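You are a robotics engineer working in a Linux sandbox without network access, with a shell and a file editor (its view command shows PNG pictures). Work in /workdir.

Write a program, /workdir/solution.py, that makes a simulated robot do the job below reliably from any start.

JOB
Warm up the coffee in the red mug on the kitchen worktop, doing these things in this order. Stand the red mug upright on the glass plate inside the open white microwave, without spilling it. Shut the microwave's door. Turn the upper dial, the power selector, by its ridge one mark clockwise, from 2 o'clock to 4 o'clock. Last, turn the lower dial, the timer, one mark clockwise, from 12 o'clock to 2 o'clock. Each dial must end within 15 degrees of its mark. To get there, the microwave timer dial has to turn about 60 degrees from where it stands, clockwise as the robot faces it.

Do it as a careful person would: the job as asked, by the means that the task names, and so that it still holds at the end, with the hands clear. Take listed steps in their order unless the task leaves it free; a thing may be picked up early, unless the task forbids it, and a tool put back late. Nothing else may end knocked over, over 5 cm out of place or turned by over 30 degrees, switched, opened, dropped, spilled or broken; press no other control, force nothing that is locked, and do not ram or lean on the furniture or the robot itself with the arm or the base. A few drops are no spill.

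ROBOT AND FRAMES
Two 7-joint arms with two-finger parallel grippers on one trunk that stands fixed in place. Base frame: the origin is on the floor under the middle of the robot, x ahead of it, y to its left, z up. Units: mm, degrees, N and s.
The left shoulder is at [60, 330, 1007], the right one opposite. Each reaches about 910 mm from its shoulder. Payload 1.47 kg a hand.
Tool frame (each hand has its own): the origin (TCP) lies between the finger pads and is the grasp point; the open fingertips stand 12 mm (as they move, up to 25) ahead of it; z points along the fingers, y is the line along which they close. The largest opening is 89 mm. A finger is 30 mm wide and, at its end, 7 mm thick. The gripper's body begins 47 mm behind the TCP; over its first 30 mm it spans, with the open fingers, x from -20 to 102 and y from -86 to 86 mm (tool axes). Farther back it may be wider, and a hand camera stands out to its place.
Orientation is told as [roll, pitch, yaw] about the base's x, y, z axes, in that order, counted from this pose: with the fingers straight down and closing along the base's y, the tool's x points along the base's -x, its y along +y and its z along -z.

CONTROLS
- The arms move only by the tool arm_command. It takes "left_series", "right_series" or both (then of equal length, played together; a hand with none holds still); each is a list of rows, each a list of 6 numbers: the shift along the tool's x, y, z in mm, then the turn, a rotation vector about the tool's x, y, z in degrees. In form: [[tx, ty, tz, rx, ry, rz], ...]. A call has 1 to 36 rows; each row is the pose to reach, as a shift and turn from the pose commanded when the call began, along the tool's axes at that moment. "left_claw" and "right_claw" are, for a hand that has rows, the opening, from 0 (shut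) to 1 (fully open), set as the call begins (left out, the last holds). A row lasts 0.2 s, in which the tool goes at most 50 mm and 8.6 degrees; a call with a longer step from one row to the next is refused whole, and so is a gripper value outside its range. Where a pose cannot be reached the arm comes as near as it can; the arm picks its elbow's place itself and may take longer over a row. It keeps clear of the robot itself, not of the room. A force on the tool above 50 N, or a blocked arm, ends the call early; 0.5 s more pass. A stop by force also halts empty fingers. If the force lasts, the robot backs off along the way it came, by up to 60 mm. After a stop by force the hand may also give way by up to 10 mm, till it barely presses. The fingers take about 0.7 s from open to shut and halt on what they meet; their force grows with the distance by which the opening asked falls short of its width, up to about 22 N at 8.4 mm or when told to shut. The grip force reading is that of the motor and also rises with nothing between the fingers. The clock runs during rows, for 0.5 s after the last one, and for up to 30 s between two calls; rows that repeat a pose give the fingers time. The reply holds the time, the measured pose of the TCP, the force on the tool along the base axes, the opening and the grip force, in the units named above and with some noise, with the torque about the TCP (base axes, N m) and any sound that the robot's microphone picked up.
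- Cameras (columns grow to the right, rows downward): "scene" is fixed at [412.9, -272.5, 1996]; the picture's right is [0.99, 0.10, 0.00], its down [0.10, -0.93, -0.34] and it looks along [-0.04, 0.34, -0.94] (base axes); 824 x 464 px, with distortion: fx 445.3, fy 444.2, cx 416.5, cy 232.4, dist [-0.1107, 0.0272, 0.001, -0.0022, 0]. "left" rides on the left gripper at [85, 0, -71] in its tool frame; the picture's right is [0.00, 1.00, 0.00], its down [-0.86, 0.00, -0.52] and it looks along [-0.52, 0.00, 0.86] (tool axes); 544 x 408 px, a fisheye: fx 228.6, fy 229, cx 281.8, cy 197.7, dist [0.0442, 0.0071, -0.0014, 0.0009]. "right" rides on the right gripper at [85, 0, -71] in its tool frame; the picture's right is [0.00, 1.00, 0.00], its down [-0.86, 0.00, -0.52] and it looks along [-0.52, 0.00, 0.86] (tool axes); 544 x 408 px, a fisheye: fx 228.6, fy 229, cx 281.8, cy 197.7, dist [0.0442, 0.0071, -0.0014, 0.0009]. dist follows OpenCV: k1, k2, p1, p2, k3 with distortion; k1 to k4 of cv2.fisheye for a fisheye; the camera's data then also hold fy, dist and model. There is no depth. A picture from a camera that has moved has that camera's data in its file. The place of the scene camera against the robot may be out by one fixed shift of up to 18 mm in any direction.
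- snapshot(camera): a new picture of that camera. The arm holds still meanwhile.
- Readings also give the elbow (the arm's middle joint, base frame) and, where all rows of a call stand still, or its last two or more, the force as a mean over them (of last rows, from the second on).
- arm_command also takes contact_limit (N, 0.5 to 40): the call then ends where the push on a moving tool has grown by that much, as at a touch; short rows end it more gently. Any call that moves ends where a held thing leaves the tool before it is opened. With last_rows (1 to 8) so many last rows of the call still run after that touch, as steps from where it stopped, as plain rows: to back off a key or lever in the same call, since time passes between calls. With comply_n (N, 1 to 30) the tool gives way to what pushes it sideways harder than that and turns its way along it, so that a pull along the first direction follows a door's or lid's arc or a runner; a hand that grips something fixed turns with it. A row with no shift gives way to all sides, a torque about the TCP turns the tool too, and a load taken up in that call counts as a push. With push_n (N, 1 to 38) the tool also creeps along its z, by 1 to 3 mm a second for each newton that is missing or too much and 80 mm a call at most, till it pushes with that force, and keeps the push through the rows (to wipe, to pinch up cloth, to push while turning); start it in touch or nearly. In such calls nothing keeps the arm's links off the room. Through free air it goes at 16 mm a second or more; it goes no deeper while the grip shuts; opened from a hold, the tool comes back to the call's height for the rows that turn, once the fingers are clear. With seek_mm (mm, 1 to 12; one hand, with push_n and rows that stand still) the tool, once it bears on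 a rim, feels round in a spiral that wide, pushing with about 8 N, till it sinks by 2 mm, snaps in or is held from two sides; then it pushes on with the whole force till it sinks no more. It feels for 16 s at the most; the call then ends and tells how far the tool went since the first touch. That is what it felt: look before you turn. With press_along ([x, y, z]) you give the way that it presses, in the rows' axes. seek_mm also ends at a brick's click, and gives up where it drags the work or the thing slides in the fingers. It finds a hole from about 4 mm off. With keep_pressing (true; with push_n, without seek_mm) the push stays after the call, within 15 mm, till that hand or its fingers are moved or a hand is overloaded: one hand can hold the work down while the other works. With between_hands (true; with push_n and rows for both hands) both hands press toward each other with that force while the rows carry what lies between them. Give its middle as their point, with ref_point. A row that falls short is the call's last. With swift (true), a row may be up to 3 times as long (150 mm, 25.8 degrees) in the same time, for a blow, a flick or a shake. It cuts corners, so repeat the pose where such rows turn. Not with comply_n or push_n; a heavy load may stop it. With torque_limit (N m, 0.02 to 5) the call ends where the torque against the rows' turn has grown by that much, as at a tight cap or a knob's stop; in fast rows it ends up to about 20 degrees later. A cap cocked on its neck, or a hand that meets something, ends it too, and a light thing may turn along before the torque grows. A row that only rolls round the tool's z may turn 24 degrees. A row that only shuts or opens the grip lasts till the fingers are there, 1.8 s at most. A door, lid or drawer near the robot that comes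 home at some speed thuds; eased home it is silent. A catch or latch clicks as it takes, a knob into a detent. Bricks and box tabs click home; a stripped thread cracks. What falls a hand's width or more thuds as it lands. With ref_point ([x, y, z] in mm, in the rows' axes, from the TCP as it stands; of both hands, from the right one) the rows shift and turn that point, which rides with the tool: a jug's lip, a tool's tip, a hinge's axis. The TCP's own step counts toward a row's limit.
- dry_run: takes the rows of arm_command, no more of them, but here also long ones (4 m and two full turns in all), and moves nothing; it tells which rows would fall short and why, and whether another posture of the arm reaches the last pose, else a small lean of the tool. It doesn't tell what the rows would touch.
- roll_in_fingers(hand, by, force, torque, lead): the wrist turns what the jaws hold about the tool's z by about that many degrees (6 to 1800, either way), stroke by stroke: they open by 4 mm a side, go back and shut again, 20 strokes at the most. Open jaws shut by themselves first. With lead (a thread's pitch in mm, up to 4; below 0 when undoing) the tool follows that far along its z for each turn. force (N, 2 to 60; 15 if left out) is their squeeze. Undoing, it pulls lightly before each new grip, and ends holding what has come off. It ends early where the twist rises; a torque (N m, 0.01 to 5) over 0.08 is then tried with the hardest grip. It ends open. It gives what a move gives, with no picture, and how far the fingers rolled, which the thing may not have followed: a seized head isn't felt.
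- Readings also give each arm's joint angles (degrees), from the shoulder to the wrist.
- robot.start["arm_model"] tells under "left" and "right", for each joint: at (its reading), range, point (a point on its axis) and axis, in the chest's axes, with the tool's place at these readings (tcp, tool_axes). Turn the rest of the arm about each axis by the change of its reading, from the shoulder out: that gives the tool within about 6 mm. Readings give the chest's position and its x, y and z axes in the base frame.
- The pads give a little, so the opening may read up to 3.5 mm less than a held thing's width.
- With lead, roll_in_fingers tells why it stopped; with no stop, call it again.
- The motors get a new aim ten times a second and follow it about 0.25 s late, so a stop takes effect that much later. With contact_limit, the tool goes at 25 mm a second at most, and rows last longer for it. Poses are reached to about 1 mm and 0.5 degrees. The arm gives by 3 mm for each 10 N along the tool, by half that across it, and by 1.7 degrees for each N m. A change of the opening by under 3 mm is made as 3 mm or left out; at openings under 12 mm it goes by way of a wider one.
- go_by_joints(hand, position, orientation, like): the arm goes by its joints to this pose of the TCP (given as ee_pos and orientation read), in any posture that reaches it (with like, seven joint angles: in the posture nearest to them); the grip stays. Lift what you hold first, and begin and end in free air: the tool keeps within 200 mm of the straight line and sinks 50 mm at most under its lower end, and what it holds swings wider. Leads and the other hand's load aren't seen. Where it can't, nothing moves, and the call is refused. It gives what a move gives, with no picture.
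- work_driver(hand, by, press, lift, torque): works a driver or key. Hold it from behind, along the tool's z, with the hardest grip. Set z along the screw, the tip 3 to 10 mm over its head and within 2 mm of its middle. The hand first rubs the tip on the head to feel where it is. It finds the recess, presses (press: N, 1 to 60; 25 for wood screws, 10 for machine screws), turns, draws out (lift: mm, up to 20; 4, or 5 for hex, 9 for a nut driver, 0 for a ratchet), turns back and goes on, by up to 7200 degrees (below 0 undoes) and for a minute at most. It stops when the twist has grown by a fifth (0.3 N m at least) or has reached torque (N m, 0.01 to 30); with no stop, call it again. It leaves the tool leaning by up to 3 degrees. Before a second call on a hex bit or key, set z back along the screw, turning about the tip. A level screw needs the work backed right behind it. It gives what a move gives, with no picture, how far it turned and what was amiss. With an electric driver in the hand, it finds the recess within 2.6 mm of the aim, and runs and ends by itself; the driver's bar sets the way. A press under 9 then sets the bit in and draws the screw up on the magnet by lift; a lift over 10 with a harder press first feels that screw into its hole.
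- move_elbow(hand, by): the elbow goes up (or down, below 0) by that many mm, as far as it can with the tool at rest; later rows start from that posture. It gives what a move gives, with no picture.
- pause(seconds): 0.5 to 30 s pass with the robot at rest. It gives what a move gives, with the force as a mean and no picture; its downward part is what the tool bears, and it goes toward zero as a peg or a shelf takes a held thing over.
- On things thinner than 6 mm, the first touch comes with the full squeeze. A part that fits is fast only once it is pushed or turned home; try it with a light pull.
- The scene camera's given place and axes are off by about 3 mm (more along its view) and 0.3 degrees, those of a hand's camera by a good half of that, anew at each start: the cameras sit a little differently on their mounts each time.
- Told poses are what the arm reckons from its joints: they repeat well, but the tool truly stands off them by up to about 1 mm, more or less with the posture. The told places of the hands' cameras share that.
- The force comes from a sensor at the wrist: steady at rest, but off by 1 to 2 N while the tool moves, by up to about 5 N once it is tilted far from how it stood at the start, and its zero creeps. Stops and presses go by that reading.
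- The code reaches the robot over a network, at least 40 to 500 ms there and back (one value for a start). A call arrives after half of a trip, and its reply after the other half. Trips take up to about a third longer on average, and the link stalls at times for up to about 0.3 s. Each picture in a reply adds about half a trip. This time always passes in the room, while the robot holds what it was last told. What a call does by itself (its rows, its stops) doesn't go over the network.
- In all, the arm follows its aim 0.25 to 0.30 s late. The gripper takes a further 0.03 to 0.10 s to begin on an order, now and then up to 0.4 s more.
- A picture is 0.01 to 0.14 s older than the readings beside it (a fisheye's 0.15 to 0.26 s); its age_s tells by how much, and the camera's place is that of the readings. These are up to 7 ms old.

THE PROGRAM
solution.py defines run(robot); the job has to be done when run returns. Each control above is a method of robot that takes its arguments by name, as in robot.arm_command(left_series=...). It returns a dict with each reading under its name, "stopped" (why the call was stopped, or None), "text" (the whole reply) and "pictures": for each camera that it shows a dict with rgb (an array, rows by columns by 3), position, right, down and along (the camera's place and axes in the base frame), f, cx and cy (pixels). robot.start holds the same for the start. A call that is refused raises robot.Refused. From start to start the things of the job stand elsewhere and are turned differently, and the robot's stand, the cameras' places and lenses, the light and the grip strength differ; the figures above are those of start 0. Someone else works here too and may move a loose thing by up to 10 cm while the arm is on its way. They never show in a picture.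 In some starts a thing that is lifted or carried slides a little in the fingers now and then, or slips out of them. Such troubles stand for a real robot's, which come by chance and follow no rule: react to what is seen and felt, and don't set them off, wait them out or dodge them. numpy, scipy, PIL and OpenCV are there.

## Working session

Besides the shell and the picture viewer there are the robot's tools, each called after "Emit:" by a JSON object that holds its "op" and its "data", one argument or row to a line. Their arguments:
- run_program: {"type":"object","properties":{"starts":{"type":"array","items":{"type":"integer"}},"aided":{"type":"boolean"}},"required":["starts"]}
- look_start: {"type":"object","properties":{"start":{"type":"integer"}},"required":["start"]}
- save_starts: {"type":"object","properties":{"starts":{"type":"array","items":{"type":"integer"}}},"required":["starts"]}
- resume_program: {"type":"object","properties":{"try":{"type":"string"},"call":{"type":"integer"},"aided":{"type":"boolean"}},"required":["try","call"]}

Start 0 reads:
clock: 0.0
left_ee_pos: [337.0, 199.2, 1232.0]
left_orientation: [0.0, -0.1, -0.1]
left_wrist_force: [0.0, 0.0, 0.0]
left_wrist_torque: [0.0, 0.0, 0.0]
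left_width: 88.8
left_grip_force: 0.0
left_joint angles: [57.6, -26.2, -19.9, 95.0, -9.2, 109.5, -143.6]
left_elbow: [29.9, 412.2, 1291.8]
right_ee_pos: [385.1, -69.1, 1176.0]
right_orientation: [0.0, 0.0, 0.0]
right_wrist_force: [0.0, 0.0, 0.0]
right_wrist_torque: [0.0, 0.0, 0.0]
right_width: 88.8
right_grip_force: 0.1
right_joint angles: [35.5, -8.2, 2.9, 91.2, 0.4, 96.9, -141.6]
right_elbow: [67.1, -322.0, 1304.0]
chest position: [-0.1, -0.1, 1006.9]
chest axes: [[1.0, -0.0004, 0.0], [0.0004, 1.0, 0.0], [0.0, 0.0, 1.0]]
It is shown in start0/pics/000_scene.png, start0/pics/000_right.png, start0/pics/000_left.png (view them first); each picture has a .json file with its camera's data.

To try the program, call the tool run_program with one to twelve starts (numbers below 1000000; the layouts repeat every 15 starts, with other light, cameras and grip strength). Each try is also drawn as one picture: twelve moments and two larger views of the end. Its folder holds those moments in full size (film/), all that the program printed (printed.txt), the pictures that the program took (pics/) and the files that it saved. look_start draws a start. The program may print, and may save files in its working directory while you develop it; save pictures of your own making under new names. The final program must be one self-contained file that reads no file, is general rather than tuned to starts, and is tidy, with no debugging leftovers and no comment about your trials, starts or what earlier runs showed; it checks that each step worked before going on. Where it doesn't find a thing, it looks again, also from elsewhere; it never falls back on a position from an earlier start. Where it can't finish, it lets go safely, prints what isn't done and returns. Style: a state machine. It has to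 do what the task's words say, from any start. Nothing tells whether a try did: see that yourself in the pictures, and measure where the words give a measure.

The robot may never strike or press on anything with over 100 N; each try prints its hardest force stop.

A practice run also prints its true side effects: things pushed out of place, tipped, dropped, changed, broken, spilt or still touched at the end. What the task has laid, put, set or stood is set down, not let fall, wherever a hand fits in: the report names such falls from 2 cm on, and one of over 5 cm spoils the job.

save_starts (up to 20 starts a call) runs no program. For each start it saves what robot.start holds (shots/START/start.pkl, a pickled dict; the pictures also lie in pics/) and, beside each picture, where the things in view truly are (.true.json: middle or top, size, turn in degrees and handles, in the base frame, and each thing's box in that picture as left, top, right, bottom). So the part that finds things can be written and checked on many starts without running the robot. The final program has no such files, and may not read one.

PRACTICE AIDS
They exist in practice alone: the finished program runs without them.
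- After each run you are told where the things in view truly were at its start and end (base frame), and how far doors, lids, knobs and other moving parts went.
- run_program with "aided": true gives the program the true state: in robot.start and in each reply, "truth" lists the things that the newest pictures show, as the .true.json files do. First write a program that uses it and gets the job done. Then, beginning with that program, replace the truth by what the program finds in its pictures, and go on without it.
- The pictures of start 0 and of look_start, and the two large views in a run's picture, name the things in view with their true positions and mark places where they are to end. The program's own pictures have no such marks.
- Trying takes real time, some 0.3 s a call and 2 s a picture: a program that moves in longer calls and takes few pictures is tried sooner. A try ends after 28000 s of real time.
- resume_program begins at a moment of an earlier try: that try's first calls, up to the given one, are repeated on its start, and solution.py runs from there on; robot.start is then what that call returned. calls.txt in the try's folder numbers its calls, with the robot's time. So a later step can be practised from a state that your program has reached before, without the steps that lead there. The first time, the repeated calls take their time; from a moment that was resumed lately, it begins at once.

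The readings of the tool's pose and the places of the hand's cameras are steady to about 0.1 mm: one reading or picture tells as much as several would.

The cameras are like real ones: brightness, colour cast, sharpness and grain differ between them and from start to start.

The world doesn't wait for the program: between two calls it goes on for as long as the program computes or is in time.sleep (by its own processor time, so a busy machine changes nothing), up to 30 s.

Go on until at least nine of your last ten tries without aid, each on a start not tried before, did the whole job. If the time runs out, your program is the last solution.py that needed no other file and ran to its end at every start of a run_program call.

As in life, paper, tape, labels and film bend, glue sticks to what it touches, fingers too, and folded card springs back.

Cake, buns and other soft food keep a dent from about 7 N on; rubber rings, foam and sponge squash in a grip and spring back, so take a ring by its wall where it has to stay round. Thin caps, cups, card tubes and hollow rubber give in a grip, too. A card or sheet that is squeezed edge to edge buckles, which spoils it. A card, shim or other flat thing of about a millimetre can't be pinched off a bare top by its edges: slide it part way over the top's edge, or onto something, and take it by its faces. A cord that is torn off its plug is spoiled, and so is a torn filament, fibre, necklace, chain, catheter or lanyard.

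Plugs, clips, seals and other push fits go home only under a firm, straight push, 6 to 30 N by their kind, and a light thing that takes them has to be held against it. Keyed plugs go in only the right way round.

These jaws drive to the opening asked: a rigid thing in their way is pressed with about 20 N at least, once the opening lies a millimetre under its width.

```bash
cd /workdir && ls -laR . | head -50 && for f in start0/pics/*.json; do echo $f; cat $f; echo; done; nproc; free -g; python3 -V; python3 -c "import cv2, scipy, numpy; print(cv2.__version__, scipy.__version__, numpy.__version__)"
```

```text
.:
total 16
drwxr-xr-x  4 agent agent 4096 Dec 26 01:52 .
drwxr-xr-x 22 root  root  4096 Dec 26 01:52 ..
drwxr-xr-x  2 agent agent 4096 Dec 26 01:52 pics
drwxr-xr-x  3 agent agent 4096 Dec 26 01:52 start0

./pics:
total 8
drwxr-xr-x 2 agent agent 4096 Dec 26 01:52 .
drwxr-xr-x 4 agent agent 4096 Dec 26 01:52 ..

./start0:
total 12
drwxr-xr-x 3 agent agent 4096 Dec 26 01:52 .
drwxr-xr-x 4 agent agent 4096 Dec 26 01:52 ..
drwxr-xr-x 2 agent agent 4096 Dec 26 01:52 pics

./start0/pics:
total 1196
drwxr-xr-x 2 agent agent   4096 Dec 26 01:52 .
drwxr-xr-x 3 agent agent   4096 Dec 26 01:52 ..
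-rw-r--r-- 1 agent agent    270 Jan  1  1970 000_left.json
-rw-r--r-- 1 agent agent 345881 Jan  1  1970 000_left.png
-rw-r--r-- 1 agent agent    269 Jan  1  1970 000_right.json
-rw-r--r-- 1 agent agent 302921 Jan  1  1970 000_right.png
-rw-r--r-- 1 agent agent    273 Jan  1  1970 000_scene.json
-rw-r--r-- 1 agent agent 551552 Jan  1  1970 000_scene.png
start0/pics/000_left.json
{"position": [250.9, 199.6, 1301.8], "right": [0.0022, 1.0, -0.0009], "down": [0.8556, -0.0015, 0.5177], "along": [0.5177, -0.002, -0.8556], "f": 228.6, "cx": 281.8, "cy": 197.7, "fy": 229.0, "dist": [0.0442, 0.0071, -0.0014, 0.0009], "model": "fisheye", "age_s": 0.244}
start0/pics/000_right.json
{"position": [299.7, -69.1, 1246.8], "right": [0.0015, 1.0, -0.0007], "down": [0.8559, -0.0009, 0.517], "along": [0.517, -0.0014, -0.8559], "f": 228.6, "cx": 281.8, "cy": 197.7, "fy": 229.0, "dist": [0.0442, 0.0071, -0.0014, 0.0009], "model": "fisheye", "age_s": 0.208}
start0/pics/000_scene.json
{"position": [412.9, -272.5, 1996.0], "right": [0.9945, 0.1044, 0.0], "down": [0.098, -0.9342, -0.3431], "along": [-0.0358, 0.3413, -0.9393], "f": 445.3, "cx": 416.5, "cy": 232.4, "fy": 444.2, "dist": [-0.1107, 0.0272, 0.001, -0.0022, 0], "model": "radial", "age_s": 0.027}
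2
               total        used        free      shared  buff/cache   available
Mem:               3           0           3           0           0           3
Swap:              0           0           0
Python 3.13.15
4.12.0 1.16.1 2.3.5
```

View /workdir/start0/pics/000_scene.png

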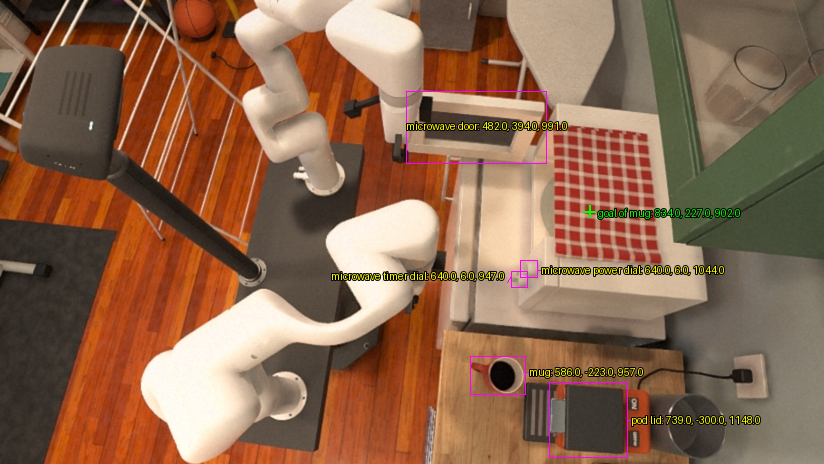

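View /workdir/start0/pics/000_right.png

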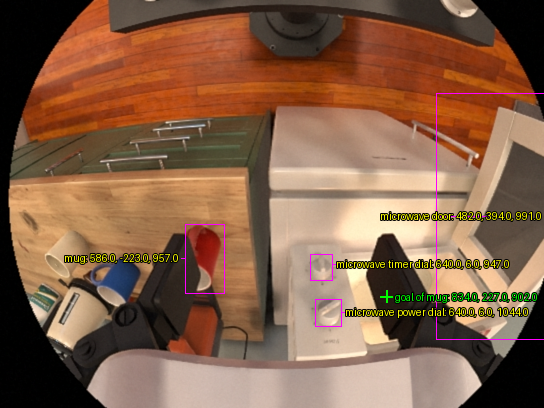

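View /workdir/start0/pics/000_left.png

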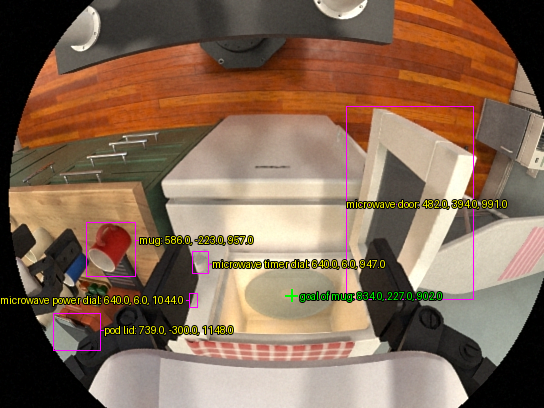

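Emit:
{"op": "save_starts", "data": {
  "starts": [0,1,2,3,4,5,6,7,8,9,10,11,12,13,14]
}}

```text
shots/0: start.pkl, pics/000_scene.true.json, pics/000_right.true.json, pics/000_left.true.json
shots/1: start.pkl, pics/000_scene.true.json, pics/000_right.true.json, pics/000_left.true.json
shots/2: start.pkl, pics/000_scene.true.json, pics/000_right.true.json, pics/000_left.true.json
shots/3: start.pkl, pics/000_scene.true.json, pics/000_right.true.json, pics/000_left.true.json
shots/4: start.pkl, pics/000_scene.true.json, pics/000_right.true.json, pics/000_left.true.json
shots/5: start.pkl, pics/000_scene.true.json, pics/000_right.true.json, pics/000_left.true.json
shots/6: start.pkl, pics/000_scene.true.json, pics/000_right.true.json, pics/000_left.true.json
shots/7: start.pkl, pics/000_scene.true.json, pics/000_right.true.json, pics/000_left.true.json
shots/8: start.pkl, pics/000_scene.true.json, pics/000_right.true.json, pics/000_left.true.json
shots/9: start.pkl, pics/000_scene.true.json, pics/000_right.true.json, pics/000_left.true.json
shots/10: start.pkl, pics/000_scene.true.json, pics/000_right.true.json, pics/000_left.true.json
shots/11: start.pkl, pics/000_scene.true.json, pics/000_right.true.json, pics/000_left.true.json
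shots/12: start.pkl, pics/000_scene.true.json, pics/000_right.true.json, pics/000_left.true.json
shots/13: start.pkl, pics/000_scene.true.json, pics/000_right.true.json, pics/000_left.true.json
shots/14: start.pkl, pics/000_scene.true.json, pics/000_right.true.json, pics/000_left.true.json
```

```bash
cd /workdir && ls -R shots/0; for f in shots/0/pics/*.true.json; do echo $f; cat $f; echo; done; python3 -c "
import pickle
d=pickle.load(open('shots/0/start.pkl','rb'))
for k,v in d.items():
    if k=='pictures':
        for c,p in v.items(): print(c,{kk:(vv.shape if kk=='rgb' else vv) for kk,vv in p.items()})
    else: print(k,':',v)
"
```

```text
shots/0:
pics
start.pkl

shots/0/pics:
000_left.json
000_left.png
000_left.true.json
000_right.json
000_right.png
000_right.true.json
000_scene.json
000_scene.png
000_scene.true.json
shots/0/pics/000_left.true.json
{"time_s": 0.0, "things": [{"name": "mug", "centre": [586.0, -223.0, 957.0], "size": [116.0, 78.0, 95.0], "yaw": 167.0, "tilt": 0, "foot_top_z": [910.0, 1005.0], "handles": [[534.0, -211.0, 965.0]], "box": [86, 222, 135, 276]}, {"name": "microwave plate", "top": [834.0, 227.0, 902.0], "size": [197.0, 197.0], "yaw": -90.0}, {"name": "microwave door", "centre": [482.0, 394.0, 991.0], "handles": [[337.0, 446.0, 991.0]], "moves": "turns", "axis": [0.0, 0.0, -1.0], "pivot": [654.0, 408.0, 985.0], "now": 90.0, "shut_open": [0.0, 100.0], "box": [346, 106, 473, 299]}, {"name": "microwave power dial", "centre": [640.0, 6.0, 1044.0], "handles": [[640.0, 6.0, 1044.0]], "moves": "turns", "axis": [1.0, 0.0, 0.0], "pivot": [654.0, 6.0, 1044.0], "now": 60.0, "shut_open": [0.0, 180.0], "box": [189, 293, 197, 307]}, {"name": "microwave timer dial", "centre": [640.0, 6.0, 947.0], "handles": [[640.0, 6.0, 947.0]], "moves": "turns", "axis":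 [1.0, 0.0, 0.0], "pivot": [654.0, 6.0, 947.0], "now": 0.0, "shut_open": [0.0, 300.0], "box": [192, 251, 208, 273]}, {"name": "pod lid", "centre": [739.0, -300.0, 1148.0], "handles": [[671.0, -300.0, 1151.0]], "moves": "turns", "axis": [0.0, 1.0, 0.0], "pivot": [801.0, -300.0, 1148.0], "now": -0.0, "shut_open": [0.0, 85.0], "box": [53, 313, 100, 350]}]}
shots/0/pics/000_right.true.json
{"time_s": 0.0, "things": [{"name": "mug", "centre": [586.0, -223.0, 957.0], "size": [116.0, 78.0, 95.0], "yaw": 167.0, "tilt": 0, "foot_top_z": [910.0, 1005.0], "handles": [[534.0, -211.0, 965.0]], "box": [185, 224, 224, 293]}, {"name": "microwave plate", "top": [834.0, 227.0, 902.0], "size": [197.0, 197.0], "yaw": -90.0}, {"name": "microwave door", "centre": [482.0, 394.0, 991.0], "handles": [[337.0, 446.0, 991.0]], "moves": "turns", "axis": [0.0, 0.0, -1.0], "pivot": [654.0, 408.0, 985.0], "now": 90.0, "shut_open": [0.0, 100.0], "box": [436, 93, 553, 339]}, {"name": "microwave power dial", "centre": [640.0, 6.0, 1044.0], "handles": [[640.0, 6.0, 1044.0]], "moves": "turns", "axis": [1.0, 0.0, 0.0], "pivot": [654.0, 6.0, 1044.0], "now": 60.0, "shut_open": [0.0, 180.0], "box": [315, 299, 341, 326]}, {"name": "microwave timer dial", "centre": [640.0, 6.0, 947.0], "handles": [[640.0, 6.0, 947.0]], "moves": "turns", "axis": [1.0, 0.0, 0.0], "pivot": [654.0, 6.0, 947.0], "now": 0.0, "shut_open": [0.0, 300.0], "box": [310, 254, 332, 280]}, {"name": "pod lid", "centre": [739.0, -300.0, 1148.0], "handles": [[671.0, -300.0, 1151.0]], "moves": "turns", "axis": [0.0, 1.0, 0.0], "pivot": [801.0, -300.0, 1148.0], "now": -0.0, "shut_open": [0.0, 85.0]}]}
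shots/0/pics/000_scene.true.json
{"time_s": 0.0, "things": [{"name": "mug", "centre": [586.0, -223.0, 957.0], "size": [116.0, 78.0, 95.0], "yaw": 167.0, "tilt": 0, "foot_top_z": [910.0, 1005.0], "handles": [[534.0, -211.0, 965.0]], "box": [470, 356, 525, 394]}, {"name": "microwave plate", "top": [834.0, 227.0, 902.0], "size": [197.0, 197.0], "yaw": -90.0}, {"name": "microwave door", "centre": [482.0, 394.0, 991.0], "handles": [[337.0, 446.0, 991.0]], "moves": "turns", "axis": [0.0, 0.0, -1.0], "pivot": [654.0, 408.0, 985.0], "now": 90.0, "shut_open": [0.0, 100.0], "box": [406, 91, 546, 163]}, {"name": "microwave power dial", "centre": [640.0, 6.0, 1044.0], "handles": [[640.0, 6.0, 1044.0]], "moves": "turns", "axis": [1.0, 0.0, 0.0], "pivot": [654.0, 6.0, 1044.0], "now": 60.0, "shut_open": [0.0, 180.0], "box": [520, 260, 537, 277]}, {"name": "microwave timer dial", "centre": [640.0, 6.0, 947.0], "handles": [[640.0, 6.0, 947.0]], "moves": "turns", "axis": [1.0, 0.0, 0.0], "pivot": [654.0, 6.0, 947.0], "now": 0.0, "shut_open": [0.0, 300.0], "box": [511, 271, 527, 287]}, {"name": "pod lid", "centre": [739.0, -300.0, 1148.0], "handles": [[671.0, -300.0, 1151.0]], "moves": "turns", "axis": [0.0, 1.0, 0.0], "pivot": [801.0, -300.0, 1148.0], "now": -0.0, "shut_open": [0.0, 85.0], "box": [549, 382, 627, 457]}]}
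stopped : None
text : clock: 0.0
left_ee_pos: [337.0, 199.2, 1232.0]
left_orientation: [0.0, -0.1, -0.1]
left_wrist_force: [0.0, 0.0, 0.0]
left_wrist_torque: [0.0, 0.0, 0.0]
left_width: 88.8
left_grip_force: 0.0
left_joint angles: [57.6, -26.2, -19.9, 95.0, -9.2, 109.5, -143.6]
left_elbow: [29.9, 412.2, 1291.8]
right_ee_pos: [385.1, -69.1, 1176.0]
right_orientation: [0.0, 0.0, 0.0]
right_wrist_force: [0.0, 0.0, 0.0]
right_wrist_torque: [0.0, 0.0, 0.0]
right_width: 88.8
right_grip_force: 0.1
right_joint angles: [35.5, -8.2, 2.9, 91.2, 0.4, 96.9, -141.6]
right_elbow: [67.1, -322.0, 1304.0]
chest position: [-0.1, -0.1, 1006.9]
chest axes: [[1.0, -0.0004, 0.0], [0.0004, 1.0, 0.0], [0.0, 0.0, 1.0]]
clock : 0.0
left_ee_pos : [337.0, 199.2, 1232.0]
left_orientation : [0.0, -0.1, -0.1]
left_wrist_force : [0.0, 0.0, 0.0]
left_wrist_torque : [0.0, 0.0, 0.0]
left_width : 88.8
left_grip_force : 0.0
left_joint angles : [57.6, -26.2, -19.9, 95.0, -9.2, 109.5, -143.6]
left_elbow : [29.9, 412.2, 1291.8]
right_ee_pos : [385.1, -69.1, 1176.0]
right_orientation : [0.0, 0.0, 0.0]
right_wrist_force : [0.0, 0.0, 0.0]
right_wrist_torque : [0.0, 0.0, 0.0]
right_width : 88.8
right_grip_force : 0.1
right_joint angles : [35.5, -8.2, 2.9, 91.2, 0.4, 96.9, -141.6]
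right_elbow : [67.1, -322.0, 1304.0]
chest position : [-0.1, -0.1, 1006.9]
chest axes : [[1.0, -0.0004, 0.0], [0.0004, 1.0, 0.0], [0.0, 0.0, 1.0]]
scene {'position': array([ 412.9, -272.5, 1996. ]), 'right': array([0.9945, 0.1044, 0.    ]), 'down': array([ 0.098 , -0.9342, -0.3431]), 'along': array([-0.0358,  0.3413, -0.9393]), 'f': 445.3, 'cx': 416.5, 'cy': 232.4, 'fy': 444.2, 'dist': array([-0.1107,  0.0272,  0.001 , -0.0022,  0.    ]), 'model': 'radial', 'age_s': 0.027, 'rgb': (464, 824, 3)}
right {'position': array([ 299.7,  -69.1, 1246.8]), 'right': array([ 1.5e-03,  1.0e+00, -7.0e-04]), 'down': array([ 0.8559, -0.0009,  0.517 ]), 'along': array([ 0.517 , -0.0014, -0.8559]), 'f': 228.6, 'cx': 281.8, 'cy': 197.7, 'fy': 229.0, 'dist': array([ 0.0442,  0.0071, -0.0014,  0.0009]), 'model': 'fisheye', 'age_s': 0.208, 'rgb': (408, 544, 3)}
left {'position': array([ 250.9,  199.6, 1301.8]), 'right': array([ 2.2e-03,  1.0e+00, -9.0e-04]), 'down': array([ 0.8556, -0.0015,  0.5177]), 'along': array([ 0.5177, -0.002 , -0.8556]), 'f': 228.6, 'cx': 281.8, 'cy': 197.7, 'fy': 229.0, 'dist': array([ 0.0442,  0.0071, -0.0014,  0.0009]), 'model': 'fisheye', 'age_s': 0.244, 'rgb': (408, 544, 3)}
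arm_model : {'left': {'at': [57.65, -26.23, -19.93, 95.02, -9.21, 109.52, -143.56], 'range': [[-175.0, 175.0], [-116.0, 118.0], [-175.0, 175.0], [-3.0, 181.0], [-175.0, 175.0], [-95.0, 178.0], [-175.0, 175.0]], 'point': [[60.0, 330.0, 0.0], [60.0, 330.0, 0.0], [-9.3, 439.4, 262.8], [29.5, 411.6, 284.6], [275.6, 244.8, 471.6], [275.6, 244.8, 471.6], [336.8, 199.5, 374.7]], 'axis': [[0.0, 0.0, -1.0], [0.8448, 0.5352, 0.0], [0.2365, -0.3733, -0.897], [0.6305, 0.7614, -0.1506], [-0.7571, 0.5606, -0.3353], [0.5951, 0.8037, 0.0001], [-0.0011, 0.0007, 1.0]], 'slides': [False, False, False, False, False, False, False], 'tcp': [336.9, 199.4, 224.9], 'tool_axes': [[-1.0, 0.0013, -0.0011], [0.0013, 1.0, -0.0007], [0.0011, -0.0007, -1.0]]}, 'right': {'at': [35.5, -8.17, 2.86, 91.2, 0.4, 96.94, -141.6], 'range': [[-175.0, 175.0], [-116.0, 118.0], [-175.0, 175.0], [-3.0, 181.0], [-175.0, 175.0], [-95.0, 178.0], [-175.0, 175.0]], 'point': [[60.0, -330.0, 0.0], [60.0, -330.0, 0.0], [26.1, -354.2, 290.0], [66.8, -321.9, 297.5], [325.6, -116.2, 415.9], [325.6, -116.2, 415.9], [385.3, -69.0, 318.9]], 'axis': [[0.0, 0.0, 1.0], [-0.5807, 0.8141, 0.0], [-0.1157, -0.0825, 0.9899], [-0.6202, 0.7844, -0.0071], [0.7781, 0.6164, 0.1211], [-0.6209, 0.7839, -0.0002], [0.0004, 0.0001, -1.0]], 'slides': [False, False, False, False, False, False, False], 'tcp': [385.3, -69.0, 169.1], 'tool_axes': [[-1.0, 0.0003, -0.0004], [0.0003, 1.0, 0.0001], [0.0004, 0.0001, -1.0]]}}
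```

```bash
cd /workdir && cat > /tmp/summ.py <<'E'
import pickle,json,numpy as np,cv2
for s in range(15):
    d=pickle.load(open(f'shots/{s}/start.pkl','rb'))
    th={}
    for c in ['scene','left','right']:
        for t in json.load(open(f'shots/{s}/pics/000_{c}.true.json'))['things']: th.setdefault(t['name'],t)
    print('==',s,'L',d['left_ee_pos'],d['left_orientation'],'R',d['right_ee_pos'],d['right_orientation'],'chest',d['chest position'],d['chest axes'][0])
    p=d['pictures']['scene']; print('  cam',p['position'],p['along'],p['right'],p['f'],p['rgb'].shape, d['pictures']['left']['f'],d['pictures']['left']['rgb'].shape,d['pictures']['left']['model'])
    for n,t in th.items():
        print('  ',n,{k:v for k,v in t.items() if k not in('name','box','moves','shut_open')})
ims=[cv2.imread(f'shots/{s}/pics/000_scene.png') for s in range(15)]
for k in range(3):
    g=ims[k*6:k*6+6]
    while len(g)<6: g.append(np.zeros_like(ims[0]))
    g=[cv2.resize(i,(824,464)) for i in g]
    cv2.imwrite(f'/tmp/sc{k}.png',np.vstack([np.hstack(g[i:i+2]) for i in (0,2,4)]))
E
python3 /tmp/summ.py
```

```text
== 0 L [337.0, 199.2, 1232.0] [0.0, -0.1, -0.1] R [385.1, -69.1, 1176.0] [0.0, 0.0, 0.0] chest [-0.1, -0.1, 1006.9] [1.0, -0.0004, 0.0]
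  cam [ 412.9 -272.5 1996. ] [-0.0358  0.3413 -0.9393] [0.9945 0.1044 0.    ] 445.3 (464, 824, 3) 228.6 (408, 544, 3) fisheye
   mug {'centre': [586.0, -223.0, 957.0], 'size': [116.0, 78.0, 95.0], 'yaw': 167.0, 'tilt': 0, 'foot_top_z': [910.0, 1005.0], 'handles': [[534.0, -211.0, 965.0]]}
   microwave plate {'top': [834.0, 227.0, 902.0], 'size': [197.0, 197.0], 'yaw': -90.0}
   microwave door {'centre': [482.0, 394.0, 991.0], 'handles': [[337.0, 446.0, 991.0]], 'axis': [0.0, 0.0, -1.0], 'pivot': [654.0, 408.0, 985.0], 'now': 90.0}
   microwave power dial {'centre': [640.0, 6.0, 1044.0], 'handles': [[640.0, 6.0, 1044.0]], 'axis': [1.0, 0.0, 0.0], 'pivot': [654.0, 6.0, 1044.0], 'now': 60.0}
   microwave timer dial {'centre': [640.0, 6.0, 947.0], 'handles': [[640.0, 6.0, 947.0]], 'axis': [1.0, 0.0, 0.0], 'pivot': [654.0, 6.0, 947.0], 'now': 0.0}
   pod lid {'centre': [739.0, -300.0, 1148.0], 'handles': [[671.0, -300.0, 1151.0]], 'axis': [0.0, 1.0, 0.0], 'pivot': [801.0, -300.0, 1148.0], 'now': -0.0}
== 1 L [320.1, -11.1, 1186.5] [0.0, 0.0, -0.1] R [315.6, -338.8, 1250.4] [0.2, -0.1, 0.0] chest [0.2, -0.0, 1006.8] [1.0, -0.0004, 0.0]
  cam [   28.4 -1072.5  1369.3] [ 0.4241  0.8512 -0.309 ] [ 0.895 -0.446  0.   ] 572.9 (464, 824, 3) 228.6 (408, 544, 3) fisheye
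   mug {'centre': [447.0, -512.0, 957.0], 'size': [116.0, 78.0, 95.0], 'yaw': 137.0, 'tilt': 0, 'foot_top_z': [910.0, 1005.0], 'handles': [[408.0, -475.0, 965.0]]}
   microwave plate {'top': [733.0, -23.0, 902.0], 'size': [197.0, 197.0], 'yaw': -90.0}
   microwave door {'centre': [382.0, 144.0, 991.0], 'handles': [[237.0, 196.0, 991.0]], 'axis': [0.0, 0.0, -1.0], 'pivot': [554.0, 158.0, 985.0], 'now': 90.0}
   microwave power dial {'centre': [540.0, -244.0, 1044.0], 'handles': [[540.0, -244.0, 1044.0]], 'axis': [1.0, 0.0, 0.0], 'pivot': [554.0, -244.0, 1044.0], 'now': 60.0}
   microwave timer dial {'centre': [540.0, -244.0, 947.0], 'handles': [[540.0, -244.0, 947.0]], 'axis': [1.0, 0.0, 0.0], 'pivot': [554.0, -244.0, 947.0], 'now': 0.0}
   tea towel {'centre': [692.0, -70.0, 1123.0], 'corners': [[574.0, -236.0, 1120.0], [802.0, -234.0, 1122.0], [806.0, 97.0, 1121.0], [575.0, 92.0, 1121.0]], 'top_z': 1136.0, 'own_corners': [[806.0, 97.0, 1121.0], [801.0, 95.0, 1123.0], [802.0, 88.0, 1124.0], [802.0, 83.0, 1126.0]], 'lies_open': 0.27}
   pod lid {'centre': [639.0, -550.0, 1148.0], 'handles': [[571.0, -550.0, 1151.0]], 'axis': [0.0, 1.0, 0.0], 'pivot': [701.0, -550.0, 1148.0], 'now': -0.0}
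== 2 L [321.1, 223.8, 1193.1] [0.0, 0.0, -0.1] R [371.7, -122.3, 1191.3] [0.0, 0.0, 0.0] chest [-0.0, -0.0, 1007.1] [1.0, -0.0004, 0.0]
  cam [-133.4 -807.1 1358.3] [ 0.544   0.7747 -0.3225] [ 0.8184 -0.5747  0.    ] 572.9 (464, 824, 3) 228.6 (408, 544, 3) fisheye
   mug {'centre': [525.0, -424.0, 957.0], 'size': [116.0, 78.0, 95.0], 'yaw': 153.0, 'tilt': 0, 'foot_top_z': [910.0, 1005.0], 'handles': [[477.0, -399.0, 965.0]]}
   microwave plate {'top': [834.0, 227.0, 902.0], 'size': [197.0, 197.0], 'yaw': -90.0}
   microwave door {'centre': [482.0, 394.0, 991.0], 'handles': [[337.0, 446.0, 991.0]], 'axis': [0.0, 0.0, -1.0], 'pivot': [654.0, 408.0, 985.0], 'now': 90.0}
   microwave power dial {'centre': [640.0, 6.0, 1044.0], 'handles': [[640.0, 6.0, 1044.0]], 'axis': [1.0, 0.0, 0.0], 'pivot': [654.0, 6.0, 1044.0], 'now': 60.0}
   microwave timer dial {'centre': [640.0, 6.0, 947.0], 'handles': [[640.0, 6.0, 947.0]], 'axis': [1.0, 0.0, 0.0], 'pivot': [654.0, 6.0, 947.0], 'now': 0.0}
   pod lid {'centre': [739.0, -300.0, 1148.0], 'handles': [[671.0, -300.0, 1151.0]], 'axis': [0.0, 1.0, 0.0], 'pivot': [801.0, -300.0, 1148.0], 'now': -0.0}
== 3 L [342.4, 190.4, 1213.5] [0.1, 0.0, 0.0] R [379.0, -98.9, 1223.1] [0.0, 0.0, -0.1] chest [0.0, -0.1, 1007.1] [1.0, -0.0004, 0.0]
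  cam [   3.8 -775.4 1280.3] [ 0.5855  0.7816 -0.2152] [ 0.8003 -0.5996  0.    ] 572.9 (464, 824, 3) 228.6 (408, 544, 3) fisheye
   mug {'centre': [626.0, -337.0, 957.0], 'size': [116.0, 78.0, 95.0], 'yaw': -31.0, 'tilt': 0, 'foot_top_z': [910.0, 1005.0], 'handles': [[672.0, -364.0, 965.0]]}
   microwave plate {'top': [934.0, 227.0, 902.0], 'size': [197.0, 197.0], 'yaw': -90.0}
   microwave door {'centre': [582.0, 394.0, 991.0], 'handles': [[437.0, 446.0, 991.0]], 'axis': [0.0, 0.0, -1.0], 'pivot': [754.0, 408.0, 985.0], 'now': 90.0}
   microwave power dial {'centre': [740.0, 6.0, 1044.0], 'handles': [[740.0, 6.0, 1044.0]], 'axis': [1.0, 0.0, 0.0], 'pivot': [754.0, 6.0, 1044.0], 'now': 60.0}
   microwave timer dial {'centre': [740.0, 6.0, 947.0], 'handles': [[740.0, 6.0, 947.0]], 'axis': [1.0, 0.0, 0.0], 'pivot': [754.0, 6.0, 947.0], 'now': 0.0}
== 4 L [300.5, 251.4, 1219.6] [0.0, 0.0, 0.0] R [310.7, -78.5, 1282.0] [0.0, -0.1, 0.0] chest [-0.1, 0.1, 1007.0] [1.0, -0.0004, 0.0]
  cam [   46.5 -1035.8  1560.6] [ 0.3675  0.8467 -0.3848] [ 0.9173 -0.3982  0.    ] 572.9 (464, 824, 3) 228.6 (408, 544, 3) fisheye
   mug {'centre': [595.0, -233.0, 957.0], 'size': [116.0, 78.0, 95.0], 'yaw': 159.0, 'tilt': 0, 'foot_top_z': [910.0, 1005.0], 'handles': [[545.0, -213.0, 965.0]]}
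   microwave plate {'top': [884.0, 277.0, 902.0], 'size': [197.0, 197.0], 'yaw': -90.0}
   microwave door {'centre': [532.0, 444.0, 991.0], 'handles': [[387.0, 496.0, 991.0]], 'axis': [0.0, 0.0, -1.0], 'pivot': [704.0, 458.0, 985.0], 'now': 90.0}
   microwave power dial {'centre': [690.0, 56.0, 1044.0], 'handles': [[690.0, 56.0, 1044.0]], 'axis': [1.0, 0.0, 0.0], 'pivot': [704.0, 56.0, 1044.0], 'now': 60.0}
   microwave timer dial {'centre': [690.0, 56.0, 947.0], 'handles': [[690.0, 56.0, 947.0]], 'axis': [1.0, 0.0, 0.0], 'pivot': [704.0, 56.0, 947.0], 'now': 0.0}
== 5 L [322.1, 222.2, 1267.3] [0.0, 0.0, 0.0] R [308.6, -85.0, 1267.3] [0.2, 0.0, -0.1] chest [-0.1, 0.2, 1006.9] [1.0, -0.0004, 0.0]
  cam [ 317.1 -929.2 1432.1] [ 0.0422  0.9171 -0.3964] [ 0.9989 -0.0459  0.    ] 572.9 (464, 824, 3) 228.6 (408, 544, 3) fisheye
   mug {'centre': [459.0, -333.0, 957.0], 'size': [116.0, 78.0, 95.0], 'yaw': -62.0, 'tilt': 0, 'foot_top_z': [910.0, 1005.0], 'handles': [[485.0, -380.0, 965.0]]}
   microwave plate {'top': [734.0, 227.0, 902.0], 'size': [197.0, 197.0], 'yaw': -90.0}
   microwave door {'centre': [382.0, 394.0, 991.0], 'handles': [[237.0, 446.0, 991.0]], 'axis': [0.0, 0.0, -1.0], 'pivot': [554.0, 408.0, 985.0], 'now': 90.0}
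   microwave power dial {'centre': [540.0, 6.0, 1044.0], 'handles': [[540.0, 6.0, 1044.0]], 'axis': [1.0, 0.0, 0.0], 'pivot': [554.0, 6.0, 1044.0], 'now': 60.0}
   microwave timer dial {'centre': [540.0, 6.0, 947.0], 'handles': [[540.0, 6.0, 947.0]], 'axis': [1.0, 0.0, 0.0], 'pivot': [554.0, 6.0, 947.0], 'now': 0.0}
   tea towel {'centre': [692.0, 180.0, 1123.0], 'corners': [[574.0, 14.0, 1120.0], [802.0, 16.0, 1122.0], [806.0, 347.0, 1121.0], [575.0, 342.0, 1121.0]], 'top_z': 1136.0, 'own_corners': [[806.0, 347.0, 1121.0], [801.0, 345.0, 1123.0], [802.0, 338.0, 1124.0], [802.0, 333.0, 1126.0]], 'lies_open': 0.27}
   pod lid {'centre': [639.0, -300.0, 1148.0], 'handles': [[571.0, -300.0, 1151.0]], 'axis': [0.0, 1.0, 0.0], 'pivot': [701.0, -300.0, 1148.0], 'now': -0.0}
== 6 L [345.4, 185.1, 1216.5] [0.0, 0.0, 0.0] R [311.1, -76.9, 1269.2] [0.0, 0.0, -0.1] chest [0.1, 0.0, 1007.1] [1.0, -0.0004, 0.0]
  cam [ -37.4 -774.1 1326.5] [ 0.6727  0.6943 -0.2558] [ 0.7182 -0.6958  0.    ] 572.9 (464, 824, 3) 228.6 (408, 544, 3) fisheye
   mug {'centre': [625.0, -376.0, 957.0], 'size': [116.0, 78.0, 95.0], 'yaw': 72.0, 'tilt': 0, 'foot_top_z': [910.0, 1005.0], 'handles': [[641.0, -325.0, 965.0]]}
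   microwave plate {'top': [934.0, 227.0, 902.0], 'size': [197.0, 197.0], 'yaw': -90.0}
   microwave door {'centre': [582.0, 394.0, 991.0], 'handles': [[437.0, 446.0, 991.0]], 'axis': [0.0, 0.0, -1.0], 'pivot': [754.0, 408.0, 985.0], 'now': 90.0}
   microwave power dial {'centre': [740.0, 6.0, 1044.0], 'handles': [[740.0, 6.0, 1044.0]], 'axis': [1.0, 0.0, 0.0], 'pivot': [754.0, 6.0, 1044.0], 'now': 60.0}
   microwave timer dial {'centre': [740.0, 6.0, 947.0], 'handles': [[740.0, 6.0, 947.0]], 'axis': [1.0, 0.0, 0.0], 'pivot': [754.0, 6.0, 947.0], 'now': 0.0}
== 7 L [330.6, 209.6, 1232.5] [-0.1, 0.0, 0.0] R [298.6, -115.6, 1269.1] [0.1, 0.0, -0.1] chest [0.0, 0.1, 1007.1] [1.0, -0.0004, 0.0]
  cam [  -80.6 -1114.8  1587.7] [ 0.3486  0.8465 -0.4024] [ 0.9247 -0.3808  0.    ] 572.9 (464, 824, 3) 228.6 (408, 544, 3) fisheye
   mug {'centre': [536.0, -348.0, 957.0], 'size': [116.0, 78.0, 95.0], 'yaw': 88.0, 'tilt': 0, 'foot_top_z': [910.0, 1005.0], 'handles': [[538.0, -295.0, 965.0]]}
   microwave plate {'top': [834.0, 227.0, 902.0], 'size': [197.0, 197.0], 'yaw': -90.0}
   microwave door {'centre': [482.0, 394.0, 991.0], 'handles': [[337.0, 446.0, 991.0]], 'axis': [0.0, 0.0, -1.0], 'pivot': [654.0, 408.0, 985.0], 'now': 90.0}
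   microwave power dial {'centre': [640.0, 6.0, 1044.0], 'handles': [[640.0, 6.0, 1044.0]], 'axis': [1.0, 0.0, 0.0], 'pivot': [654.0, 6.0, 1044.0], 'now': 60.0}
   microwave timer dial {'centre': [640.0, 6.0, 947.0], 'handles': [[640.0, 6.0, 947.0]], 'axis': [1.0, 0.0, 0.0], 'pivot': [654.0, 6.0, 947.0], 'now': 0.0}
== 8 L [352.7, 170.5, 1250.9] [0.0, 0.0, 0.0] R [314.5, -57.4, 1278.1] [-0.1, 0.0, -0.1] chest [0.1, 0.1, 1007.1] [1.0, -0.0004, 0.0]
  cam [ 130.7 -837.6 1499.1] [ 0.3442  0.8182 -0.4606] [ 0.9218 -0.3878  0.    ] 572.9 (464, 824, 3) 228.6 (408, 544, 3) fisheye
   mug {'centre': [509.0, -346.0, 957.0], 'size': [116.0, 78.0, 95.0], 'yaw': 85.0, 'tilt': 0, 'foot_top_z': [910.0, 1005.0], 'handles': [[514.0, -293.0, 965.0]]}
   microwave plate {'top': [834.0, 227.0, 902.0], 'size': [197.0, 197.0], 'yaw': -90.0}
   microwave door {'centre': [482.0, 394.0, 991.0], 'handles': [[337.0, 446.0, 991.0]], 'axis': [0.0, 0.0, -1.0], 'pivot': [654.0, 408.0, 985.0], 'now': 90.0}
   microwave power dial {'centre': [640.0, 6.0, 1044.0], 'handles': [[640.0, 6.0, 1044.0]], 'axis': [1.0, 0.0, 0.0], 'pivot': [654.0, 6.0, 1044.0], 'now': 60.0}
   microwave timer dial {'centre': [640.0, 6.0, 947.0], 'handles': [[640.0, 6.0, 947.0]], 'axis': [1.0, 0.0, 0.0], 'pivot': [654.0, 6.0, 947.0], 'now': 0.0}
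== 9 L [320.0, 22.5, 1154.2] [-0.1, 0.0, 0.1] R [349.9, -413.2, 1279.1] [0.0, -0.1, 0.0] chest [0.0, -0.1, 1006.9] [1.0, 0.0, 0.0]
  cam [-502.8 -746.  1250.8] [ 0.8165  0.557  -0.1517] [ 0.5635 -0.8261  0.    ] 535.6 (464, 824, 3) 228.6 (408, 544, 3) fisheye
   mug {'centre': [459.0, -628.0, 957.0], 'size': [116.0, 78.0, 95.0], 'yaw': -146.0, 'tilt': 0, 'foot_top_z': [910.0, 1005.0], 'handles': [[414.0, -658.0, 965.0]]}
   microwave plate {'top': [733.0, -22.0, 902.0], 'size': [197.0, 197.0], 'yaw': -90.0}
   microwave door {'centre': [382.0, 144.0, 991.0], 'handles': [[237.0, 196.0, 991.0]], 'axis': [0.0, 0.0, -1.0], 'pivot': [554.0, 158.0, 985.0], 'now': 90.0}
   microwave power dial {'centre': [540.0, -244.0, 1044.0], 'handles': [[540.0, -244.0, 1044.0]], 'axis': [1.0, 0.0, 0.0], 'pivot': [554.0, -244.0, 1044.0], 'now': 60.0}
   microwave timer dial {'centre': [540.0, -244.0, 947.0], 'handles': [[540.0, -244.0, 947.0]], 'axis': [1.0, 0.0, 0.0], 'pivot': [554.0, -244.0, 947.0], 'now': 0.0}
   pod lid {'centre': [639.0, -550.0, 1148.0], 'handles': [[571.0, -550.0, 1151.0]], 'axis': [0.0, 1.0, 0.0], 'pivot': [701.0, -550.0, 1148.0], 'now': -0.0}
   tea towel {'centre': [692.0, -70.0, 1123.0], 'corners': [[574.0, -236.0, 1120.0], [802.0, -234.0, 1122.0], [806.0, 97.0, 1121.0], [575.0, 92.0, 1121.0]], 'top_z': 1136.0, 'own_corners': [[806.0, 97.0, 1121.0], [801.0, 95.0, 1123.0], [802.0, 88.0, 1124.0], [802.0, 84.0, 1126.0]], 'lies_open': 0.27}
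   coffee maker power button {'centre': [736.0, -518.0, 1114.0], 'handles': [[736.0, -518.0, 1117.0]], 'axis': [0.0, 0.0, -1.0], 'now': -0.0}
== 10 L [339.7, 195.4, 1186.9] [0.0, 0.0, -0.2] R [383.6, -77.9, 1195.0] [0.0, 0.0, 0.0] chest [-0.1, -0.1, 1006.9] [1.0, -0.0004, 0.0]
  cam [ 317.  1051.2 1986.1] [ 0.0533 -0.7181 -0.6939] [-0.9973 -0.074   0.    ] 572.9 (464, 824, 3) 228.6 (408, 544, 3) fisheye
   mug {'centre': [421.0, -379.0, 957.0], 'size': [116.0, 78.0, 95.0], 'yaw': -36.0, 'tilt': 0, 'foot_top_z': [910.0, 1005.0], 'handles': [[464.0, -411.0, 965.0]]}
   microwave plate {'top': [734.0, 227.0, 902.0], 'size': [197.0, 197.0], 'yaw': -90.0}
   microwave door {'centre': [382.0, 394.0, 991.0], 'handles': [[237.0, 446.0, 991.0]], 'axis': [0.0, 0.0, -1.0], 'pivot': [554.0, 408.0, 985.0], 'now': 90.0}
   microwave power dial {'centre': [540.0, 6.0, 1044.0], 'handles': [[540.0, 6.0, 1044.0]], 'axis': [1.0, 0.0, 0.0], 'pivot': [554.0, 6.0, 1044.0], 'now': 60.0}
   microwave timer dial {'centre': [540.0, 6.0, 947.0], 'handles': [[540.0, 6.0, 947.0]], 'axis': [1.0, 0.0, 0.0], 'pivot': [554.0, 6.0, 947.0], 'now': 0.0}
   pod lid {'centre': [639.0, -300.0, 1148.0], 'handles': [[571.0, -300.0, 1151.0]], 'axis': [0.0, 1.0, 0.0], 'pivot': [701.0, -300.0, 1148.0], 'now': -0.0}
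   tea towel {'centre': [692.0, 180.0, 1123.0], 'corners': [[574.0, 14.0, 1120.0], [802.0, 16.0, 1122.0], [806.0, 347.0, 1121.0], [575.0, 342.0, 1121.0]], 'top_z': 1136.0, 'own_corners': [[806.0, 347.0, 1121.0], [801.0, 345.0, 1123.0], [802.0, 338.0, 1124.0], [802.0, 333.0, 1126.0]], 'lies_open': 0.27}
   coffee maker power button {'centre': [736.0, -268.0, 1114.0], 'handles': [[736.0, -268.0, 1117.0]], 'axis': [0.0, 0.0, -1.0], 'now': -0.0}
   brew button {'centre': [736.0, -332.0, 1114.0], 'handles': [[736.0, -332.0, 1117.0]], 'axis': [0.0, 0.0, -1.0], 'now': -0.0}
== 11 L [323.3, 220.7, 1176.9] [0.0, 0.0, 0.0] R [387.0, -560.2, 1154.4] [0.0, 0.0, -0.1] chest [-0.0, -0.1, 1006.9] [1.0, -0.0004, 0.0]
  cam [  -7.1  741.6 1452.9] [ 0.6625 -0.6189 -0.4219] [-0.6826 -0.7308  0.    ] 572.9 (464, 824, 3) 228.6 (408, 544, 3) fisheye
   mug {'centre': [630.0, -182.0, 957.0], 'size': [116.0, 78.0, 95.0], 'yaw': 50.0, 'tilt': 0, 'foot_top_z': [910.0, 1005.0], 'handles': [[665.0, -141.0, 965.0]]}
   microwave plate {'top': [934.0, 227.0, 902.0], 'size': [197.0, 197.0], 'yaw': -90.0}
   microwave door {'centre': [582.0, 394.0, 991.0], 'handles': [[437.0, 446.0, 991.0]], 'axis': [0.0, 0.0, -1.0], 'pivot': [754.0, 408.0, 985.0], 'now': 90.0}
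   microwave power dial {'centre': [740.0, 6.0, 1044.0], 'handles': [[740.0, 6.0, 1044.0]], 'axis': [1.0, 0.0, 0.0], 'pivot': [754.0, 6.0, 1044.0], 'now': 60.0}
   microwave timer dial {'centre': [740.0, 6.0, 947.0], 'handles': [[740.0, 6.0, 947.0]], 'axis': [1.0, 0.0, 0.0], 'pivot': [754.0, 6.0, 947.0], 'now': 0.0}
== 12 L [331.2, 208.5, 1214.3] [0.0, 0.0, -0.1] R [384.3, -565.0, 1154.3] [0.0, 0.0, 0.0] chest [-0.1, -0.1, 1007.0] [1.0, 0.0, 0.0]
  cam [ 419.5  -43.7 2157.1] [ 0.0702  0.076  -0.9946] [ 0.7349 -0.6782  0.    ] 560.3 (464, 824, 3) 228.6 (408, 544, 3) fisheye
   mug {'centre': [671.0, -288.0, 957.0], 'size': [116.0, 78.0, 95.0], 'yaw': -92.0, 'tilt': 0, 'foot_top_z': [910.0, 1005.0], 'handles': [[670.0, -341.0, 965.0]]}
   microwave plate {'top': [933.0, 228.0, 902.0], 'size': [197.0, 197.0], 'yaw': -90.0}
   microwave door {'centre': [582.0, 394.0, 991.0], 'handles': [[437.0, 446.0, 991.0]], 'axis': [0.0, 0.0, -1.0], 'pivot': [754.0, 408.0, 985.0], 'now': 90.0}
   microwave power dial {'centre': [740.0, 7.0, 1044.0], 'handles': [[740.0, 7.0, 1044.0]], 'axis': [1.0, 0.0, 0.0], 'pivot': [754.0, 7.0, 1044.0], 'now': 60.0}
   microwave timer dial {'centre': [740.0, 7.0, 947.0], 'handles': [[740.0, 7.0, 947.0]], 'axis': [1.0, 0.0, 0.0], 'pivot': [754.0, 7.0, 947.0], 'now': 0.0}
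== 13 L [334.8, 203.6, 1239.6] [-0.1, 0.0, 0.0] R [404.9, -533.0, 1258.1] [0.0, 0.0, -0.1] chest [-0.0, -0.1, 1006.9] [1.0, -0.0004, 0.0]
  cam [  13.4  814.4 1468.2] [ 0.5584 -0.6919 -0.4576] [-0.7782 -0.628   0.    ] 565.2 (464, 824, 3) 228.6 (408, 544, 3) fisheye
   mug {'centre': [595.0, -191.0, 957.0], 'size': [116.0, 78.0, 95.0], 'yaw': 29.0, 'tilt': 0, 'foot_top_z': [910.0, 1005.0], 'handles': [[642.0, -165.0, 965.0]]}
   microwave plate {'top': [884.0, 277.0, 902.0], 'size': [197.0, 197.0], 'yaw': -90.0}
   microwave door {'centre': [532.0, 444.0, 991.0], 'handles': [[387.0, 496.0, 991.0]], 'axis': [0.0, 0.0, -1.0], 'pivot': [704.0, 458.0, 985.0], 'now': 90.0}
   microwave power dial {'centre': [690.0, 56.0, 1044.0], 'handles': [[690.0, 56.0, 1044.0]], 'axis': [1.0, 0.0, 0.0], 'pivot': [704.0, 56.0, 1044.0], 'now': 60.0}
   microwave timer dial {'centre': [690.0, 56.0, 947.0], 'handles': [[690.0, 56.0, 947.0]], 'axis': [1.0, 0.0, 0.0], 'pivot': [704.0, 56.0, 947.0], 'now': 0.0}
== 14 L [386.0, 67.4, 1188.2] [-0.1, -0.1, 0.2] R [322.5, -221.8, 1245.0] [0.0, -0.1, 0.0] chest [0.0, -0.2, 1007.1] [1.0, -0.0004, 0.0]
  cam [  236.8 -1014.   1326.9] [ 0.2335  0.9346 -0.2684] [ 0.9702 -0.2424  0.    ] 572.9 (464, 824, 3) 228.6 (408, 544, 3) fisheye
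   mug {'centre': [605.0, -417.0, 957.0], 'size': [116.0, 78.0, 95.0], 'yaw': 169.0, 'tilt': 0, 'foot_top_z': [910.0, 1005.0], 'handles': [[553.0, -407.0, 965.0]]}
   microwave plate {'top': [883.0, -23.0, 902.0], 'size': [197.0, 197.0], 'yaw': -90.0}
   microwave door {'centre': [532.0, 144.0, 991.0], 'handles': [[387.0, 196.0, 991.0]], 'axis': [0.0, 0.0, -1.0], 'pivot': [704.0, 158.0, 985.0], 'now': 90.0}
   microwave power dial {'centre': [690.0, -244.0, 1044.0], 'handles': [[690.0, -244.0, 1044.0]], 'axis': [1.0, 0.0, 0.0], 'pivot': [704.0, -244.0, 1044.0], 'now': 60.0}
   microwave timer dial {'centre': [690.0, -244.0, 947.0], 'handles': [[690.0, -244.0, 947.0]], 'axis': [1.0, 0.0, 0.0], 'pivot': [704.0, -244.0, 947.0], 'now': 0.0}
```

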